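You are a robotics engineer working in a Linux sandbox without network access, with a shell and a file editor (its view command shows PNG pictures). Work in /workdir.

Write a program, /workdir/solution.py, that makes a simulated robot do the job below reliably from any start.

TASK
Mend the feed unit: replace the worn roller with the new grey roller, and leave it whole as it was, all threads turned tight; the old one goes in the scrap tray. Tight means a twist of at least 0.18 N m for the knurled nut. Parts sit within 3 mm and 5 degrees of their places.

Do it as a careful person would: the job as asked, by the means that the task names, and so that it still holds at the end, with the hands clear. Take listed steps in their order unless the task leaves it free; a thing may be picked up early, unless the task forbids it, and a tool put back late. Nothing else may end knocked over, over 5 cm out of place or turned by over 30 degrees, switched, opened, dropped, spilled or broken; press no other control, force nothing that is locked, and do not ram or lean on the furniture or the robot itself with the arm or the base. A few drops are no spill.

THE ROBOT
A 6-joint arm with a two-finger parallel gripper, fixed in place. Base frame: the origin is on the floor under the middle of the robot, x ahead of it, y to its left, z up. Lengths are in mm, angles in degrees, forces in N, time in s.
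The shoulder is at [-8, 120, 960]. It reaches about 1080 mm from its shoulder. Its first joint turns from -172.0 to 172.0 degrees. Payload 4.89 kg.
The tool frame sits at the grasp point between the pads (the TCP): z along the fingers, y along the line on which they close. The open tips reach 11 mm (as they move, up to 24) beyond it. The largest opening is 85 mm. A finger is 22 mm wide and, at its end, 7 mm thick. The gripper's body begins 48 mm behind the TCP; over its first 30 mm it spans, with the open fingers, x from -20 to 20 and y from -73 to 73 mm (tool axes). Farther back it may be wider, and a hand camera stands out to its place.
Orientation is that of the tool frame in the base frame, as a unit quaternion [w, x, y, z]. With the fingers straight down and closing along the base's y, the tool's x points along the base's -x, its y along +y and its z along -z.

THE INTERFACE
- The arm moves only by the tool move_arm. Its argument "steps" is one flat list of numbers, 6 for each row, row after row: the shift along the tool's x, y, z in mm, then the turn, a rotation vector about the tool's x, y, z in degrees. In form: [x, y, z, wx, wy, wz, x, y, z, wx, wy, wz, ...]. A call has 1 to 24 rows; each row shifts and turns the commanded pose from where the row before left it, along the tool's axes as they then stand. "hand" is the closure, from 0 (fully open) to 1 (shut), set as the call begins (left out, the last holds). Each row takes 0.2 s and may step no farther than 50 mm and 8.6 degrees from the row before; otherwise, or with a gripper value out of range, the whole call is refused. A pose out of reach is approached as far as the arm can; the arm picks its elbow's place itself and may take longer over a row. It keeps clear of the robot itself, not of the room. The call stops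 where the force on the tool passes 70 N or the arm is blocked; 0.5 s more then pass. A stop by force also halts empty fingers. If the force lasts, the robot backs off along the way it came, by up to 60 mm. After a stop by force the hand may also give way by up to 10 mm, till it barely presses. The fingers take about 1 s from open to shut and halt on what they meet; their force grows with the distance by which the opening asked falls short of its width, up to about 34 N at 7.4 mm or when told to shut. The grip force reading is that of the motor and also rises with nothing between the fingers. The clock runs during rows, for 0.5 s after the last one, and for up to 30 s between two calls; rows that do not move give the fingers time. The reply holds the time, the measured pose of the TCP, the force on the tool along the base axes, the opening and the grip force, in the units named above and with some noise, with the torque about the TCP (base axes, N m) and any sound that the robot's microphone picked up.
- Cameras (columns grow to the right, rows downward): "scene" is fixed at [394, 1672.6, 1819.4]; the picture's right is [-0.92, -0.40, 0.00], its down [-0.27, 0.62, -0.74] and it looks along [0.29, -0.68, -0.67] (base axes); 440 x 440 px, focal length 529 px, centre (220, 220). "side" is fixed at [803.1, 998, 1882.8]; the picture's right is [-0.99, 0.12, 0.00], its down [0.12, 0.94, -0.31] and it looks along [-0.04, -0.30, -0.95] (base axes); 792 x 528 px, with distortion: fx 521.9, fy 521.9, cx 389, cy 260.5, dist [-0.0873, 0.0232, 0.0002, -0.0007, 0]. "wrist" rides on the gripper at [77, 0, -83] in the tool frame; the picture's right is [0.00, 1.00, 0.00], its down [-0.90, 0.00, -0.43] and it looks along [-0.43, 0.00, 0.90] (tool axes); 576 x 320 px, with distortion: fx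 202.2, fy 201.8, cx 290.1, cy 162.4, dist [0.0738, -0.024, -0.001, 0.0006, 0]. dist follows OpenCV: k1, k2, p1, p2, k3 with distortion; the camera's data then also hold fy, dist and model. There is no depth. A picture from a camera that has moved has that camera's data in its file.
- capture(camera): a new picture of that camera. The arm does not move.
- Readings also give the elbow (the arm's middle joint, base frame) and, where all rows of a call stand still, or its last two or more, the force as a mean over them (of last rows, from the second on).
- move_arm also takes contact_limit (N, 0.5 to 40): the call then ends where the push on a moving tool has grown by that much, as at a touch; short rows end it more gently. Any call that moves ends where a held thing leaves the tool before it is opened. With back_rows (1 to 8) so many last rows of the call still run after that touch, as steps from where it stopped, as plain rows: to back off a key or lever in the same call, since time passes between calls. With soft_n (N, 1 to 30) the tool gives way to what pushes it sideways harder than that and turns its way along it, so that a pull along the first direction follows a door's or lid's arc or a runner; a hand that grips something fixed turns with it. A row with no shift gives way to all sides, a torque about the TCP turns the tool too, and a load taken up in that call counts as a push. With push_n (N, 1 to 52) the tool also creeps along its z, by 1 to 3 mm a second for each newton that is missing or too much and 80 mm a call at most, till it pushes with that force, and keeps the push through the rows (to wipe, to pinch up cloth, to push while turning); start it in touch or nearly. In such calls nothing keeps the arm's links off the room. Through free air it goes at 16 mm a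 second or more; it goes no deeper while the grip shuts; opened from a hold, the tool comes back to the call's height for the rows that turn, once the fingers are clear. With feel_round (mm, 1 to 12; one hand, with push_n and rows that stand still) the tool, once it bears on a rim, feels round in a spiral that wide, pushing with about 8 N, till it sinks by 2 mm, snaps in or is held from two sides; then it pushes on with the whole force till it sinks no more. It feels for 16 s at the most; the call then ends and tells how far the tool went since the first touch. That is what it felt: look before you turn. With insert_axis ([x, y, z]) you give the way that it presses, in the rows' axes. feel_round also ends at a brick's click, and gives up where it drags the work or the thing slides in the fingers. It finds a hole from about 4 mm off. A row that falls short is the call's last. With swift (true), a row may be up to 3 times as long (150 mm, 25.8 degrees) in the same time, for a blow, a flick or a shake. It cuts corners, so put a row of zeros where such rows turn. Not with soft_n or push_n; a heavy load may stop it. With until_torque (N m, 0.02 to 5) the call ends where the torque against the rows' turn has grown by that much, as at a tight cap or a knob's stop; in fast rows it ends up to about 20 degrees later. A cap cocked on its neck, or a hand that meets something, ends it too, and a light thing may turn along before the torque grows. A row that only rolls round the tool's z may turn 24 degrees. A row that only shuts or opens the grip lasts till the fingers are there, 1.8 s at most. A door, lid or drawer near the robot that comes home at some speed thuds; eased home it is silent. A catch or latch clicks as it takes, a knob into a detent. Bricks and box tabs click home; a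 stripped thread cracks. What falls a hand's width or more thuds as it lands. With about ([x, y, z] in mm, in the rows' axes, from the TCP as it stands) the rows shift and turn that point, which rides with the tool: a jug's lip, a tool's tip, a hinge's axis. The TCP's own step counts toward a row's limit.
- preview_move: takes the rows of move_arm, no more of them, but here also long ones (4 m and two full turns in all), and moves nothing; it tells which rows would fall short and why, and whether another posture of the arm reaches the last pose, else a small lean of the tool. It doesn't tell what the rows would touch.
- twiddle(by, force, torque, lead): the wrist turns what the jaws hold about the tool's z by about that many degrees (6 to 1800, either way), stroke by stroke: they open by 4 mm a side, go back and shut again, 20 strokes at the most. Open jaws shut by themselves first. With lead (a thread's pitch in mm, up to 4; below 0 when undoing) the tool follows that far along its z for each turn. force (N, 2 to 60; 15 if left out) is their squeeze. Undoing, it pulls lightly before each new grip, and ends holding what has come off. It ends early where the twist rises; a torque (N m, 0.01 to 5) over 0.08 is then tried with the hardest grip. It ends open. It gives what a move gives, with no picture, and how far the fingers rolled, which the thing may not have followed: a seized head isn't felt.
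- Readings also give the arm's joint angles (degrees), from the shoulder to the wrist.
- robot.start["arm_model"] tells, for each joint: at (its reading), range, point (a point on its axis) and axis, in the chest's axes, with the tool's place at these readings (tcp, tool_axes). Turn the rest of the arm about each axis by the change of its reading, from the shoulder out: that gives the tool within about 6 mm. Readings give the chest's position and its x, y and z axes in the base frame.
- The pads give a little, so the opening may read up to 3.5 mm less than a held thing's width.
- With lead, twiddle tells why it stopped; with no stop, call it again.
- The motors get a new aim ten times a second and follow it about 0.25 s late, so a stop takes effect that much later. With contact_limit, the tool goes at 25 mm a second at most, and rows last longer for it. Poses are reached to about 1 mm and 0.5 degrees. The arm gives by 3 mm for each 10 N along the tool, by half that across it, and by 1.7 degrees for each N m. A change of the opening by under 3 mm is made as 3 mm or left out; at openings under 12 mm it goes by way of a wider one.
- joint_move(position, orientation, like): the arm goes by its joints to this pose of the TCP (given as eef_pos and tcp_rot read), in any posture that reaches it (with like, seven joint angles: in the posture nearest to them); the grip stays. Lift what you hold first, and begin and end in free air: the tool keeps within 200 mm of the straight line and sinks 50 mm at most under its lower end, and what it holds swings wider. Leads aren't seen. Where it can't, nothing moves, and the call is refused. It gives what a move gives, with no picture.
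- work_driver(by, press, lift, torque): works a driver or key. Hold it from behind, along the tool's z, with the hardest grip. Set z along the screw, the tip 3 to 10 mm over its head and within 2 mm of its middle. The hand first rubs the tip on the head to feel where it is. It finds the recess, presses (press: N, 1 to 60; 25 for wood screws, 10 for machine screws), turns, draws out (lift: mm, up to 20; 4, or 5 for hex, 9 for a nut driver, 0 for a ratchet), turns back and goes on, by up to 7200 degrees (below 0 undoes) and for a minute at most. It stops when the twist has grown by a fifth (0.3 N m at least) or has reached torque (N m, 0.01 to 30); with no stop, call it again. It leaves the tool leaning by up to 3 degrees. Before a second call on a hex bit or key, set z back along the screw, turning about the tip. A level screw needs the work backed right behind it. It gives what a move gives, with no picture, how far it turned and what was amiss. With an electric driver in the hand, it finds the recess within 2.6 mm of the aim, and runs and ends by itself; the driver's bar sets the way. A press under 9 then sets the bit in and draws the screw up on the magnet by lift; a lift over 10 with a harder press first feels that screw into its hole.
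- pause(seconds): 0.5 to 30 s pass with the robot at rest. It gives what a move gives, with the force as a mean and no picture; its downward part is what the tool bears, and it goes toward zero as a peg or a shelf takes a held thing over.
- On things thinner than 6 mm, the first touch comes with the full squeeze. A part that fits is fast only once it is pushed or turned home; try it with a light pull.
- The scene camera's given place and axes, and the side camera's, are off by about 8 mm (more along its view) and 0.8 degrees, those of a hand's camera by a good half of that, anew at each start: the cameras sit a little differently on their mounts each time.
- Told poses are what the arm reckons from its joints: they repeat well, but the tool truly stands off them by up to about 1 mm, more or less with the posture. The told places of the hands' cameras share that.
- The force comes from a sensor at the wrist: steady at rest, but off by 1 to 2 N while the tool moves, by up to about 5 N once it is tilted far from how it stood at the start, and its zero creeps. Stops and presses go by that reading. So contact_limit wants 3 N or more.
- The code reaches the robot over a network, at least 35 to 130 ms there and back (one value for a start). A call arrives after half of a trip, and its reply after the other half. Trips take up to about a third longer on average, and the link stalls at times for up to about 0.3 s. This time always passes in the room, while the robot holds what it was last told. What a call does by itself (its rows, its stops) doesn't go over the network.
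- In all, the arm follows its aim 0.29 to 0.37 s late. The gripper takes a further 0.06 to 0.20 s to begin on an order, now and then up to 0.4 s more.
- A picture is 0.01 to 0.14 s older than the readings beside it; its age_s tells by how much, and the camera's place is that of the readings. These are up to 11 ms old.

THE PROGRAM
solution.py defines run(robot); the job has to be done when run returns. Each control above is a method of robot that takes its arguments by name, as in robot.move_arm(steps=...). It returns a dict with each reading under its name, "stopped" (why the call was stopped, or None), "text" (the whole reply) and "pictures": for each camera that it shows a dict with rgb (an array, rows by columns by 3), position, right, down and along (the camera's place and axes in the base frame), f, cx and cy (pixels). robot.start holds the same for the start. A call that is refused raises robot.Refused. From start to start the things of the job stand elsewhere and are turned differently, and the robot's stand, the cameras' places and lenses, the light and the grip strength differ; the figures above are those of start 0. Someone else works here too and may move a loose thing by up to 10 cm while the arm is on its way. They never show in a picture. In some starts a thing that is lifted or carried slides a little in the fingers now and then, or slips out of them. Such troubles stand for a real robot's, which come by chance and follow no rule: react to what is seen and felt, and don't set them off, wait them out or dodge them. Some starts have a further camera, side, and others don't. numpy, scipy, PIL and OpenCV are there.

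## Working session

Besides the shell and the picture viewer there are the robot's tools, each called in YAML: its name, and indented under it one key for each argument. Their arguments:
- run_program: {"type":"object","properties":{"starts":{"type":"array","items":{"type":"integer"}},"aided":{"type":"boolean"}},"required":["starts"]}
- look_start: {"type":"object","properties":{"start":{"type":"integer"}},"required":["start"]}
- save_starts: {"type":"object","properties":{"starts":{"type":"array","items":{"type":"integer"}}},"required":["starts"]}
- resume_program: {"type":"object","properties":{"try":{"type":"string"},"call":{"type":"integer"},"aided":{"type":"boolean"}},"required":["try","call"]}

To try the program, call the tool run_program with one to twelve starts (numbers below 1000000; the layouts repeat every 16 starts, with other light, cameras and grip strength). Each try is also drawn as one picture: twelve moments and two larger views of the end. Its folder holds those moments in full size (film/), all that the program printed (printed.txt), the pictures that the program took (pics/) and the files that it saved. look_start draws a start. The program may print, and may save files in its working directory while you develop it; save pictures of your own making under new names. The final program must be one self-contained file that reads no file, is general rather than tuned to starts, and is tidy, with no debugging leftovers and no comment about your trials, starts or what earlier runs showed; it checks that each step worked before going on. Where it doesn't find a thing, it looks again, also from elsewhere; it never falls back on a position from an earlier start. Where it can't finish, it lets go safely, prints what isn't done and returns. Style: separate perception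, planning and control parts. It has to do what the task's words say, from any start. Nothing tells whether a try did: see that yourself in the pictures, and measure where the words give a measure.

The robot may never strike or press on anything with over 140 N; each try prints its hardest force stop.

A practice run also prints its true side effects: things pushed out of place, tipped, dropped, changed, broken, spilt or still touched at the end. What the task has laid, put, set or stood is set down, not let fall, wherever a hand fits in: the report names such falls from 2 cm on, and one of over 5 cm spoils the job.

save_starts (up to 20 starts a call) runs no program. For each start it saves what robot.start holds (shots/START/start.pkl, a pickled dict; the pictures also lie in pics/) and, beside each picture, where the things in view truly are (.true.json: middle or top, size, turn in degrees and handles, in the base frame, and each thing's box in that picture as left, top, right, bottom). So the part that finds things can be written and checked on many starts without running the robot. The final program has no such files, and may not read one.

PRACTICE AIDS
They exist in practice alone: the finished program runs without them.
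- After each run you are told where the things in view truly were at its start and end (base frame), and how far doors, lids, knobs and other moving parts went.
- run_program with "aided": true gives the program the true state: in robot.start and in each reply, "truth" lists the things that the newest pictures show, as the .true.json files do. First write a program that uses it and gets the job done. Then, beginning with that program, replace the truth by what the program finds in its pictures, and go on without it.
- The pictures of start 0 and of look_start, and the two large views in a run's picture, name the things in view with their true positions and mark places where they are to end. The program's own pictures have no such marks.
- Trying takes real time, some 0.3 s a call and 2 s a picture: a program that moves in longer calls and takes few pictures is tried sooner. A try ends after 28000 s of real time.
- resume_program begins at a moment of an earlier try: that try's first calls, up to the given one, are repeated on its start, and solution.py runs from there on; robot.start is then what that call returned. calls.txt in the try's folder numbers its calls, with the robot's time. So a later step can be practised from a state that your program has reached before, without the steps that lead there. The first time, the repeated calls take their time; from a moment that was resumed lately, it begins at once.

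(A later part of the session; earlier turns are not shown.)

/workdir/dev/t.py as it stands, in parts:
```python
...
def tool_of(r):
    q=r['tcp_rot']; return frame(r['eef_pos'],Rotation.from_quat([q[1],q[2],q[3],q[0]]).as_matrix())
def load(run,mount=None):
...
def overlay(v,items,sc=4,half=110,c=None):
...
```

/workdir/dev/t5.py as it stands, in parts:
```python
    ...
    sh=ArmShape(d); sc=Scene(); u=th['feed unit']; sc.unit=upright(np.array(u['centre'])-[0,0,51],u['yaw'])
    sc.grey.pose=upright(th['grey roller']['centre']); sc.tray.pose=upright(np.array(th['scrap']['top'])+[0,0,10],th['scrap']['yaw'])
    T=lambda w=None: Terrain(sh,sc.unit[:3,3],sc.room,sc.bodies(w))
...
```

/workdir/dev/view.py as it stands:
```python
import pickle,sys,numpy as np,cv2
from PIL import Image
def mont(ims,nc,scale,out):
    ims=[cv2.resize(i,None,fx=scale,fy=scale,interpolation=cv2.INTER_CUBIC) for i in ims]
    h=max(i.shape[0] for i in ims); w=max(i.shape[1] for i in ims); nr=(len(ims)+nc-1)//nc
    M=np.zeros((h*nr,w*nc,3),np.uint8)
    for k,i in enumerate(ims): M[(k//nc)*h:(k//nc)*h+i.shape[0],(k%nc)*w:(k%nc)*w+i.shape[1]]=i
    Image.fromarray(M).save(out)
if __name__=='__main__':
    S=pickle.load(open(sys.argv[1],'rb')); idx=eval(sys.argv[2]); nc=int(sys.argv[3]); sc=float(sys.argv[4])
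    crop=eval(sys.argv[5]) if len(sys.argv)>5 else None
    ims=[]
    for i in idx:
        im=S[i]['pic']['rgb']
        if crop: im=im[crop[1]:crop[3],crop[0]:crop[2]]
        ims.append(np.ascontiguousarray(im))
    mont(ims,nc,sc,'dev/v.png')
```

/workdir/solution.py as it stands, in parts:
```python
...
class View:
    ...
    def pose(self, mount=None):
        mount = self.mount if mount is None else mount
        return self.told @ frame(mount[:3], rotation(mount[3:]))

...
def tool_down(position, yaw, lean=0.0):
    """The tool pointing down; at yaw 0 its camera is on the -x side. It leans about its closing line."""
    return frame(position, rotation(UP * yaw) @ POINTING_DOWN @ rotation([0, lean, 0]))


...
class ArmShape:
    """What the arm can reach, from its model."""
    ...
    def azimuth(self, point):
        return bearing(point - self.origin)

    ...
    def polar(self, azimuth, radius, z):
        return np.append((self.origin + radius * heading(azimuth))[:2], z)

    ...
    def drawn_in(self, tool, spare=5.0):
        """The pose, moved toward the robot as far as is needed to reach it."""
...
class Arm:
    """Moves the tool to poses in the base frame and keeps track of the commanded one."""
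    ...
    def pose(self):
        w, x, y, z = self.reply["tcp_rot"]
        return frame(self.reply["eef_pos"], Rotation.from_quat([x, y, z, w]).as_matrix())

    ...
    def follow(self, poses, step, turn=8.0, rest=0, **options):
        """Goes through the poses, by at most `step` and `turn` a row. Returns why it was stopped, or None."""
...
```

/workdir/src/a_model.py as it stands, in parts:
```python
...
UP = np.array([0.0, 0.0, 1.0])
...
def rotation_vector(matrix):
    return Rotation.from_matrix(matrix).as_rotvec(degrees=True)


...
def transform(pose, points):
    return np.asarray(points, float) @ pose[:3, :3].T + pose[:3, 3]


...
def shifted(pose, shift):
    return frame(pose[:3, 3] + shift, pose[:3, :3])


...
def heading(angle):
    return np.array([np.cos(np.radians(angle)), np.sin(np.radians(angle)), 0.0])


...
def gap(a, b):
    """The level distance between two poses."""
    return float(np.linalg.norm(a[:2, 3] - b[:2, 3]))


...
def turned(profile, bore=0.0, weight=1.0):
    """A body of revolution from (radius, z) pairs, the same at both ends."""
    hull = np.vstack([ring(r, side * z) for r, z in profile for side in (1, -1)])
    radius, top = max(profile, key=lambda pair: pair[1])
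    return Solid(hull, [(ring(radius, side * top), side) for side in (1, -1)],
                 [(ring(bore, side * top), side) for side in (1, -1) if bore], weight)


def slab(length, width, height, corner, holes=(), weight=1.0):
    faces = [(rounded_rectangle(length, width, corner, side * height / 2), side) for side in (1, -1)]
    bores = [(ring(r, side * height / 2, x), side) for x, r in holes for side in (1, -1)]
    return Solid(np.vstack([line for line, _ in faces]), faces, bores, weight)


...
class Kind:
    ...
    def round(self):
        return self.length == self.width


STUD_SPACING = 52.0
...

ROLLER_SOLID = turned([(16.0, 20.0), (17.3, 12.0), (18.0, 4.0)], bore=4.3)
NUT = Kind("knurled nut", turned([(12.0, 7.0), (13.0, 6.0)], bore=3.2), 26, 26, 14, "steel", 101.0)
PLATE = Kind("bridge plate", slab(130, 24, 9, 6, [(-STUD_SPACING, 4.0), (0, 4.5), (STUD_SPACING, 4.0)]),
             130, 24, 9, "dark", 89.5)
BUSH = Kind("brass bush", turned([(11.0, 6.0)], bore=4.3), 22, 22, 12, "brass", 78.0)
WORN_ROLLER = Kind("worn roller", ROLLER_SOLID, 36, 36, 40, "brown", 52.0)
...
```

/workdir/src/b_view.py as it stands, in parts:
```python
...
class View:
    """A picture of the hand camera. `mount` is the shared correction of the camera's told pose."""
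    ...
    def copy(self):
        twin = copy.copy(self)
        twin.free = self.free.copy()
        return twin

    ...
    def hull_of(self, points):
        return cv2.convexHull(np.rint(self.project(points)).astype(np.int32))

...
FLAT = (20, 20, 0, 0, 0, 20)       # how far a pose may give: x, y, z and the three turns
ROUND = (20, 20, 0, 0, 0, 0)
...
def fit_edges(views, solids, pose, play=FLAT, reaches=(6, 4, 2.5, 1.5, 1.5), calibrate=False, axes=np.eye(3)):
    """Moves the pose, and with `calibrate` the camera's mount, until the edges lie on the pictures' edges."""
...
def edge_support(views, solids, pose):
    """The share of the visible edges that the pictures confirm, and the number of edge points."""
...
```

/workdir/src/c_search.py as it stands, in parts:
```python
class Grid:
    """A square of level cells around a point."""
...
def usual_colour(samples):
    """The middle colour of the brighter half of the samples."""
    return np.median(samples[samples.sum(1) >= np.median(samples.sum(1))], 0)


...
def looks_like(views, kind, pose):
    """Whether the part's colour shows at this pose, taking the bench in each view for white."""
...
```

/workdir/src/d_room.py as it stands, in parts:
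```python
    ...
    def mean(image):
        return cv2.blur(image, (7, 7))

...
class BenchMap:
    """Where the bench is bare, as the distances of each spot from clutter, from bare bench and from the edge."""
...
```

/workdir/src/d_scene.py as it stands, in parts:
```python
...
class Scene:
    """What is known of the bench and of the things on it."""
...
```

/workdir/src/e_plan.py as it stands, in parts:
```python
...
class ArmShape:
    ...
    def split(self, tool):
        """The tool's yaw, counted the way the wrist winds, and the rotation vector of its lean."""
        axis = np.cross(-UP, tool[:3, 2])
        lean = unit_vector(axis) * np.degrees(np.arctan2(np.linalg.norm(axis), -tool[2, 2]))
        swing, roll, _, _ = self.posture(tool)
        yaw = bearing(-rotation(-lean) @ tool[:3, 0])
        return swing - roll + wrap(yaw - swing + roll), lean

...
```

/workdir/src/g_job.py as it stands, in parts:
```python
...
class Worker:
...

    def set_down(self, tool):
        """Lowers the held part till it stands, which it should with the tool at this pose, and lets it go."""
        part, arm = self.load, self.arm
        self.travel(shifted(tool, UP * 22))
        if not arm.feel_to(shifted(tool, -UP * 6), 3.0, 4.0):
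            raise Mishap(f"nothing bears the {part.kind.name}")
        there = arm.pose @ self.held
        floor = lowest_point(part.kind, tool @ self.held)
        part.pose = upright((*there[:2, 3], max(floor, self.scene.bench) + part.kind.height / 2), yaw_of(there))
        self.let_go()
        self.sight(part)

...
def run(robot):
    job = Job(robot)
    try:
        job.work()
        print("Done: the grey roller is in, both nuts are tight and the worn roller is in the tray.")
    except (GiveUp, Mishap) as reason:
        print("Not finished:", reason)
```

```bash
cd /workdir; cat > dev/r.py <<'EOF'
exec(open('/workdir/dev/t.py').read())
from PIL import Image
def shots(run):
    run=glob.glob(f'/workdir/runs/*{run}')[-1] if not run.startswith('/') else run
    D=pickle.load(open(run+'/dev.pkl','rb')); V={}
    for s in D['shots']:
        pic=dict(s['pic']); pic['rgb']=np.array(Image.open('%s/pics/%03d_wrist.png'%(run,s['n'])).convert('RGB'))
        v=View(pic,tool_of(s['reading']),s['reading']['opening'],s['mount'].copy()); v.rgb=pic['rgb']; v.tag=s['tag']; v.truth=s['truth']; v.s=s; v.n=s['n']; V[s['n']]=v
    return D,V
def scene_at(D,v):
    sc=Scene(); sc.unit=v.s['unit']; sc.room=D['room']
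    for p,(f,l,P,u) in zip(sc.parts+[sc.tray],v.s['parts']): p.fitted,p.lost,p.pose,p.undone=f,l,P,u
    if D['map']:
        m=BenchMap.__new__(BenchMap); m.grid=Grid(D['map']['xy'][0]+480,480,3.0); m.from_clutter,m.from_edge,m.from_bare=D['map']['c'],D['map']['e'],D['map']['b']; sc.map=m
    return sc
EOF
cat > /tmp/a.py <<'EOF'
exec(open('/workdir/dev/r.py').read())
ims=[]
for run in ('013_start16','013_start21'):
    D,V=shots(run); seen=set()
    for n,v in V.items():
        if v.s['load'] is not None and v.s['load'] not in seen:
            seen.add(v.s['load']); sc=scene_at(D,v); k=sc.parts[v.s['load']].kind
            ims.append(overlay(v,[([k.solid],v.tool@v.s['held'])],sc=3,half=60))
mont(ims,4,1,'dev/v.png')
EOF
python /tmp/a.py
```

```text
Traceback (most recent call last):
  File "/tmp/a.py", line 4, in <module>
    D,V=shots(run); seen=set()
        ~~~~~^^^^^
  File "<string>", line 7, in shots
FileNotFoundError: [Errno 2] No such file or directory: '/workdir/runs/013_start16/pics/005_wrist.png'
```

View /workdir/dev/v.png

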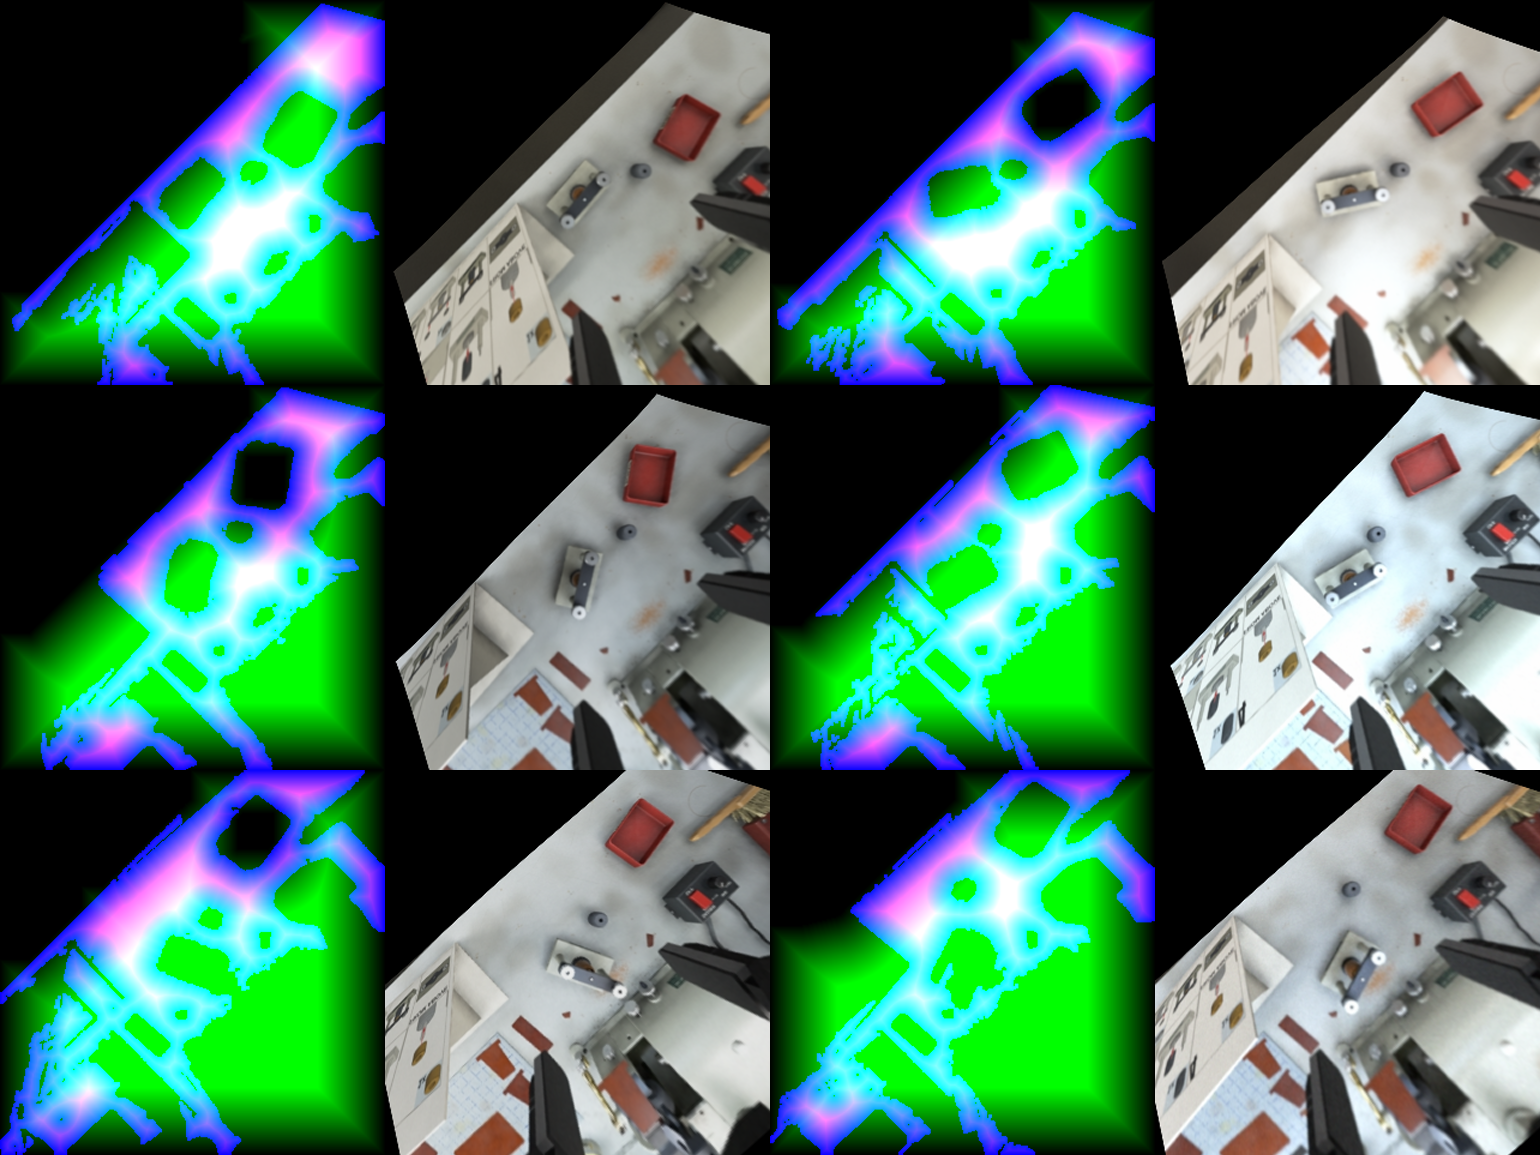

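```bash
cd /workdir; ls runs/013_start16/pics | grep wrist.png | tr '\n' ' '; ls runs/013_start16/pics | wc -l; grep -c capture runs/013_start16/calls.txt; head -8 runs/013_start16/calls.txt; du -sh runs/013_start16
```

```text
000_wrist.png 006_wrist.png 008_wrist.png 010_wrist.png 013_wrist.png 016_wrist.png 018_wrist.png 020_wrist.png 022_wrist.png 025_wrist.png 027_wrist.png 029_wrist.png 031_wrist.png 034_wrist.png 036_wrist.png 038_wrist.png 041_wrist.png 047_wrist.png 050_wrist.png 134_wrist.png 136_wrist.png 319_wrist.png 321_wrist.png 335_wrist.png 337_wrist.png 350_wrist.png 352_wrist.png 362_wrist.png 363_wrist.png 369_wrist.png 372_wrist.png 375_wrist.png 379_wrist.png 380_wrist.png 389_wrist.png 392_wrist.png 398_wrist.png 405_wrist.png 407_wrist.png 409_wrist.png 413_wrist.png 419_wrist.png 423_wrist.png 424_wrist.png 430_wrist.png 433_wrist.png 440_wrist.png 444_wrist.png 445_wrist.png 453_wrist.png 456_wrist.png 462_wrist.png 468_wrist.png 469_wrist.png 483_wrist.png 487_wrist.png 493_wrist.png 497_wrist.png 498_wrist.png 586_wrist.png 590_wrist.png 596_wrist.png 600_wrist.png 601_wrist.png 803_wrist.png 806_wrist.png 808_wrist.png 138
66
1 1.0 s move_arm
2 2.6 s move_arm
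3 5.4 s move_arm
4 6.6 s move_arm
5 6.6 s capture
6 8.0 s move_arm
7 8.1 s capture
8 9.5 s move_arm
20M	runs/013_start16
```

```bash
cd /workdir; python - <<'E'
s=open('dev/r.py').read()
s=s.replace("    for s in D['shots']:\n","    files=sorted(glob.glob(run+'/pics/*_wrist.png'),key=lambda f:int(f.split('/')[-1].split('_')[0]))[1:]\n    for s,f in zip(D['shots'],files):\n").replace("Image.open('%s/pics/%03d_wrist.png'%(run,s['n']))","Image.open(f)")
open('dev/r.py','w').write(s)
E
python /tmp/a.py
```

```text
(no output)
```

View /workdir/dev/v.png

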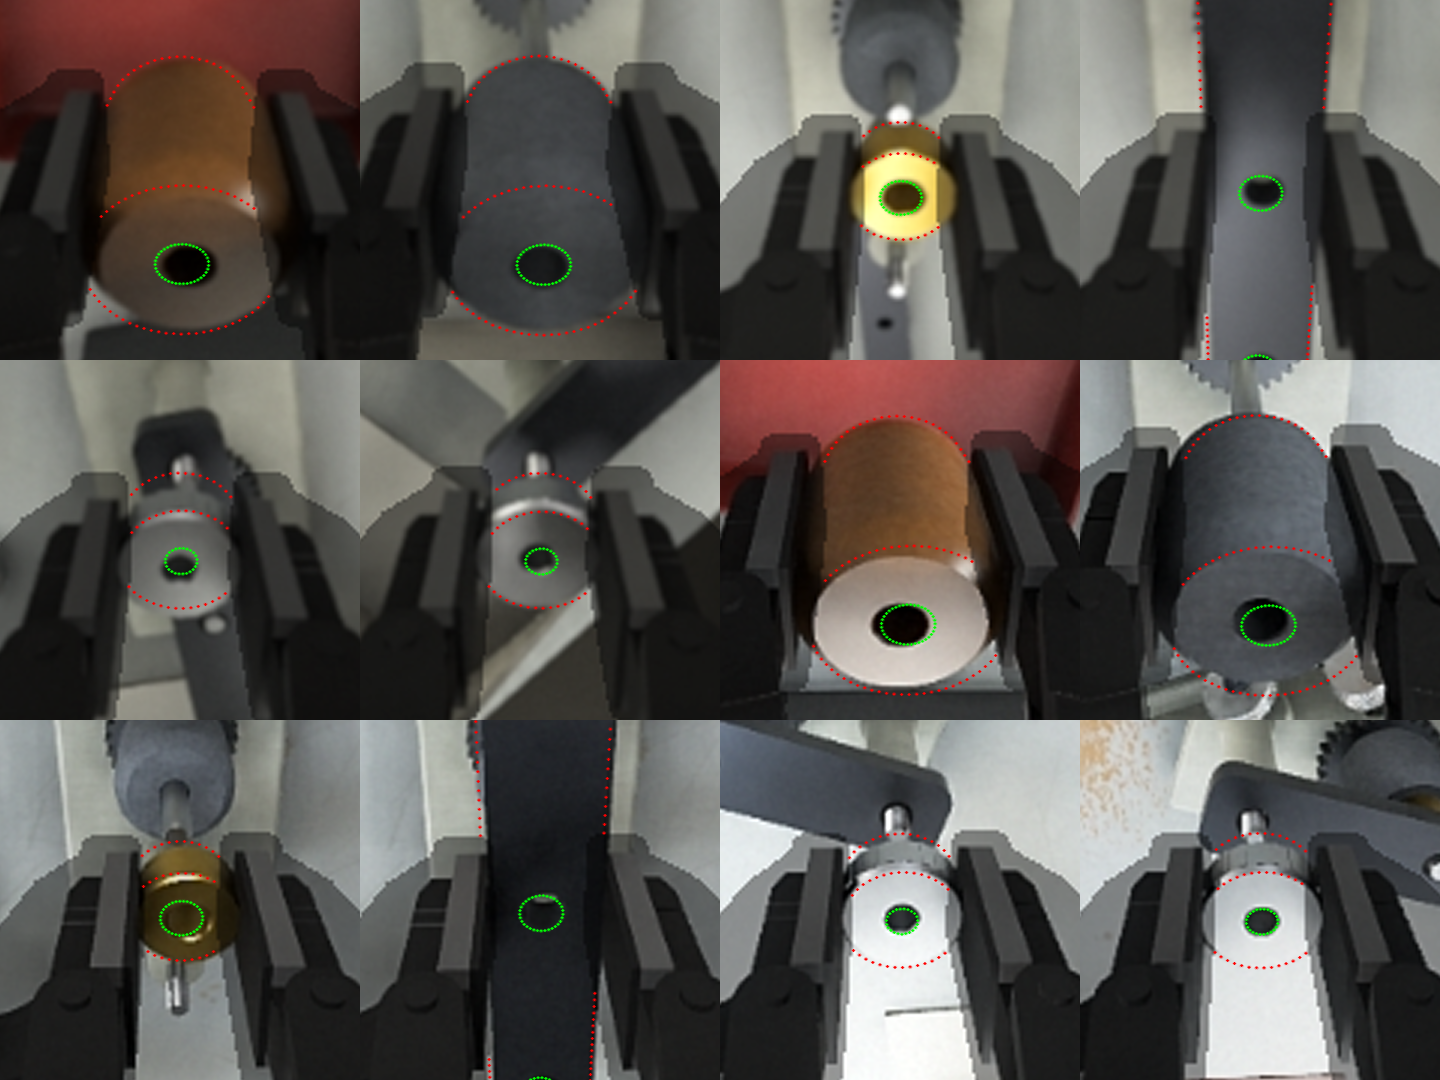

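```bash
cd /workdir; cat > /tmp/a.py <<'EOF'
exec(open('/workdir/dev/r.py').read())
data={}
for run in sys.argv[1:]:
    D,V=shots(run); N=list(V)
    for i,n in enumerate(N):
        v=V[n]; sc=scene_at(D,v)
        if v.s['load'] is not None:
            data.setdefault(sc.parts[v.s['load']].kind.name,[]).append((v,v.tool@v.s['held']))
        elif v.tag.endswith('pick') or v.tag.endswith('set_down'):
            p=min((p for p in sc.parts if not p.fitted and p.pose is not None),key=lambda p:gap(p.pose,v.tool))
            if gap(p.pose,v.tool)<6: data.setdefault(p.kind.name,[]).append((v,p.pose))
def score(L,solid,play):
    return np.mean([edge_support([v],[solid],fit_edges([v],[solid],P,play,(3,2,1.5)))[0] for v,P in L])
def tune(L,make,x,play=ROUND):
    x=np.array(x,float); best=score(L,make(x),play); print('start',x,round(best,3),len(L))
    for step in (0.5,0.25):
        for _ in range(3):
            moved=False
            for i in range(len(x)):
                for d in (step,-step):
                    y=x.copy(); y[i]+=d; s=score(L,make(y),play)
                    if s>best+0.002: best,x,moved=s,y,True; break
            if not moved: break
    print('  end',x,round(best,3))
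for k in ('worn roller','grey roller'):
    tune(data[k][:10],lambda x:turned([(x[0],20),(x[1],x[2]),(x[3],4)],bore=x[4]),[15.5,17,16,18,4.3])
tune(data['knurled nut'][::3],lambda x:turned([(x[0],7),(x[1],x[2])],bore=x[3]),[12,13,6,3.2])
tune(data['brass bush'][::2],lambda x:turned([(x[0],6),(x[1],5.4)],bore=x[2]),[10.8,11,4.3])
tune(data['bridge plate'],lambda x:slab(x[0],x[1],9,x[2],[(-52,x[3]),(0,x[4]),(52,x[3])]),[130,24,6,4,4.5],FLAT)
EOF
time python /tmp/a.py 013_start16 013_start21
```

```text
start [15.5 17.  16.  18.   4.3] 0.594 6
  end [14.5  17.75 16.5  18.    4.3 ] 0.693
start [15.5 17.  16.  18.   4.3] 0.536 9
  end [14.25 17.5  16.75 18.25  4.3 ] 0.664
start [12.  13.   6.   3.2] 0.573 9
  end [12.  13.5  6.   3.2] 0.575
start [10.8 11.   4.3] 0.753 7
  end [10.8  10.75  4.05] 0.762
start [130.   24.    6.    4.    4.5] 0.56 10
  end [130.5   24.     6.     3.75   4.  ] 0.606
real	0m14.676s
user	0m14.503s
sys	0m0.234s
```

```bash
cd /workdir; python - <<'E'
p='/workdir/src/a_model.py'; s=open(p).read()
s=s.replace("turned([(16.0, 20.0), (17.3, 12.0), (18.0, 4.0)], bore=4.3)","turned([(14.5, 20.0), (17.6, 16.6), (18.1, 4.0)], bore=4.3)")
s=s.replace("[(-STUD_SPACING, 4.0), (0, 4.5), (STUD_SPACING, 4.0)]","[(-STUD_SPACING, 3.8), (0, 4.2), (STUD_SPACING, 3.8)]")
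open(p,'w').write(s)
E
cat src/[a-f]_*.py > solution.py; cat >> solution.py <<'EOF'
def run(robot):
    np.set_printoptions(suppress=True, precision=1, linewidth=200)
    sh=ArmShape(robot.start); a=Arm(robot,sh); rng=np.random.default_rng(0)
    C=tool_down(sh.polar(sh.azimuth(a.aim[:3,3]),800,1120),40); C=sh.drawn_in(C,20)
    a.follow([shifted(a.aim,UP*(1120-a.aim[2,3])),C],30,rest=1)
    f=open('log.txt','w')
    def e(): return np.append(a.pose[:3,3]-a.aim[:3,3],10*rotation_vector(a.pose[:3,:3]@a.aim[:3,:3].T))
    for d in (20,6,3,1.5):
        for rest in (0,2):
            L=[]
            for k in range(8):
                a.follow([shifted(C,d*heading(k*135))],20,rest=0); a.follow([C],20,rest=rest); L.append(e())
            L=np.array(L); print(d,rest,'mean',L.mean(0),'sd',np.round(L.std(0),2).tolist(),file=f)
    for step in (15,5):
        L=[]
        for k in range(6):
            a.follow([shifted(C,10*heading(k*135)+UP*20)],20); a.follow([shifted(C,UP*20)],20); a.follow([C],step); L.append(e())
        L=np.array(L); print('down',step,'mean',L.mean(0),'sd',np.round(L.std(0),2).tolist(),file=f)
    for w in (heading(sh.azimuth(C[:3,3])),heading(90+sh.azimuth(C[:3,3]))):
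        L=[]
        for k in range(14):
            a.follow([shifted(C,w*0.3*(k+1))],20); L.append(round(float((a.pose-C)[:3,3]@w),1))
        print(L,file=f); a.follow([C],20)
EOF
```

```text
(no output)
```

run_program:
  starts: [17]
  aided: true

```text
start 17: the program ran to its end; ended at 207 s after 195 calls; force stops 0; side effects: none; picture: runs/014_start17/film.png
truly, at the start (base frame, mm): feed unit middle [486.0, 500.0, 831.0], turned -12.0 degrees; drive gear middle [486.0, 500.0, 807.0], turned -12.0 degrees; grey roller middle [606.0, 444.0, 800.0], turned 124.0 degrees; bridge plate middle [486.0, 500.0, 869.0], turned -12.0 degrees; knurled nut middle [435.0, 511.0, 881.0], turned -12.0 degrees; knurled nut middle [537.0, 489.0, 881.0], turned -12.0 degrees; worn roller middle [486.0, 500.0, 832.0], turned -12.0 degrees; scrap top [720.0, 290.0, 784.0], turned -35.0 degrees; feed unit leaflet middle [207.0, 816.0, 913.0], turned -45.0 degrees
truly, at the end (base frame, mm): feed unit middle [486.0, 500.0, 831.0], turned -12.0 degrees; drive gear middle [486.0, 500.0, 807.0], turned -12.0 degrees; grey roller middle [606.0, 444.0, 800.0], turned 124.0 degrees; brass bush middle [486.0, 500.0, 858.0], turned -12.0 degrees; bridge plate middle [486.0, 500.0, 869.0], turned -12.0 degrees; knurled nut middle [435.0, 511.0, 881.0], turned -12.0 degrees; knurled nut middle [537.0, 489.0, 881.0], turned -12.0 degrees; worn roller middle [486.0, 500.0, 832.0], turned -12.0 degrees; scrap top [720.0, 290.0, 784.0], turned -35.0 degrees; feed unit leaflet middle [207.0, 816.0, 913.0], turned -45.0 degrees; brown leather middle [379.0, 843.0, 784.0], turned to -0.0 degrees (shut 0.0, open 80.0); tan leather pocket middle [400.0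, 866.0, 784.0], turned -41.0 degrees; brown leather middle [419.0, 889.0, 784.0], turned to -0.0 degrees (shut 0.0, open 80.0); chestnut trial strip middle [484.0, 803.0, 781.0], turned -49.0 degrees; brown leather middle [442.0, 922.0, 784.0], turned to -0.0 degrees (shut 0.0, open 80.0); foot lift lever middle [683.0, 834.0, 1037.0], turned to -0.0 degrees (shut 0.0, open 60.0)
truly, parts that move: brown leather turns from 0 (shut) to 80 (open) degrees: -0 at the start, -0 to -0 on the way, -0 at the end; brown leather turns from 0 (shut) to 80 (open) degrees: -0 at the start, -0 to -0 on the way, -0 at the end; brown leather turns from 0 (shut) to 80 (open) degrees: -0 at the start, -0 to -0 on the way, -0 at the end; foot lift lever turns from 0 (shut) to 60 (open) degrees: -0 at the start, -0 to -0 on the way, -0 at the end; roller tilt knob turns from -180 (shut) to 180 (open) degrees: 0 at the start, 0 to 0 on the way, 0 at the end
```

```bash
cd /workdir; cat runs/014_start17/log.txt
```

```text
20 0 mean [ 0.1 -0.2  0.2  1.1 -0.4 -1.8] sd [0.36, 0.32, 0.3, 0.42, 0.62, 0.54]
20 2 mean [ 0.  -0.1 -0.1  1.1  0.3 -1.2] sd [0.25, 0.28, 0.35, 0.13, 0.36, 0.0]
6 0 mean [ 0.2  0.   0.   1.5 -0.7 -1.4] sd [0.19, 0.17, 0.23, 0.0, 0.0, 0.36]
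6 2 mean [ 0.1 -0.1 -0.1  1.4 -0.6 -1.2] sd [0.2, 0.2, 0.25, 0.13, 0.36, 0.0]
3 0 mean [ 0.   0.  -0.1  1.4 -0.6 -1.2] sd [0.22, 0.14, 0.21, 0.13, 0.36, 0.0]
3 2 mean [ 0.1  0.3  0.1  1.5 -0.7 -1.2] sd [0.32, 0.32, 0.16, 0.0, 0.0, 0.0]
1.5 0 mean [-0.1  0.3  0.1  1.5 -0.7 -1.2] sd [0.18, 0.3, 0.12, 0.0, 0.0, 0.0]
1.5 2 mean [-0.   0.1 -0.   1.5 -0.7 -1.2] sd [0.11, 0.26, 0.21, 0.0, 0.0, 0.0]
down 15 mean [ 0.3  0.1  0.3  1.1  0.2 -1.2] sd [0.27, 0.22, 0.21, 0.15, 0.4, 0.0]
down 5 mean [ 0.  -0.1 -0.   1.1  0.2 -1.2] sd [0.15, 0.2, 0.24, 0.15, 0.4, 0.0]
[-0.2, 1.0, 1.1, 1.0, 1.0, 1.7, 1.7, 1.7, 3.0, 3.0, 3.0, 3.6, 4.1, 4.2]
[-0.2, 0.9, 0.4, 0.5, 1.2, 1.2, 2.0, 2.0, 2.9, 2.8, 2.8, 2.9, 4.2, 4.2]
```

```bash
cd /workdir; cat > /tmp/a.py <<'EOF'
exec(open('/workdir/dev/r.py').read())
for run in sys.argv[1:]:
    D,V=shots(run); N=list(V)
    for i,n in enumerate(N):
        v=V[n]; sc=scene_at(D,v)
        if v.s['load'] is None and (v.tag.endswith('pick') or v.tag.endswith('set_down')):
            p=min((p for p in sc.parts if not p.fitted and p.pose is not None),key=lambda p:gap(p.pose,v.tool))
            mask = np.zeros(v.free.shape, np.uint8); cv2.fillConvexPoly(mask, v.hull_of(transform(p.pose, p.kind.solid.hull)), 1)
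            body = (cv2.erode(mask, np.ones((3, 3), np.uint8)) & v.free) > 0
            if body.sum()<10: continue
            m=np.median(v.image[body],0); w=usual_colour(v.image[v.free>0][::7]); r=(m+8)/(w+8)
            print(n,p.kind.name[:6],round(v.tool[2,3]),m.round(),w.round(),'r/b %.2f r/g %.2f g/b %.2f g %.2f'%(r[0]/r[2],r[0]/r[1],r[1]/r[2],r[1]),looks_like([v],p.kind,p.pose))
EOF
python /tmp/a.py 013_start21 | grep -v knurl
```

```text
212 bridge 837 [38. 40. 45.] [210. 217. 218.] r/b 0.90 r/g 0.98 g/b 0.92 g 0.22 True
224 brass  840 [114.  96.  47.] [194. 199. 197.] r/b 2.23 r/g 1.20 g/b 1.85 g 0.50 True
242 worn r 871 [146.  96.  63.] [199. 203. 202.] r/b 2.20 r/g 1.52 g/b 1.45 g 0.49 True
245 grey r 870 [207. 212. 213.] [199. 203. 202.] r/b 0.99 r/g 1.00 g/b 0.99 g 1.04 False
257 grey r 870 [131. 139. 149.] [207. 213. 212.] r/b 0.91 r/g 0.97 g/b 0.94 g 0.67 True
263 grey r 805 [104. 110. 117.] [207. 212. 212.] r/b 0.92 r/g 0.97 g/b 0.95 g 0.54 True
279 brass  843 [239. 231. 170.] [211. 215. 214.] r/b 1.41 r/g 1.05 g/b 1.34 g 1.07 True
285 brass  806 [236. 233. 206.] [217. 221. 221.] r/b 1.16 r/g 1.03 g/b 1.12 g 1.05 False
297 brass  843 [119.  98.  50.] [179. 184. 182.] r/b 2.23 r/g 1.23 g/b 1.81 g 0.55 True
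303 brass  806 [95. 79. 39.] [189. 194. 191.] r/b 2.23 r/g 1.22 g/b 1.83 g 0.43 True
319 bridge 840 [34. 36. 40.] [192. 199. 199.] r/b 0.90 r/g 0.98 g/b 0.92 g 0.21 True
325 bridge 806 [28. 29. 32.] [186. 193. 195.] r/b 0.93 r/g 0.99 g/b 0.94 g 0.19 True
```

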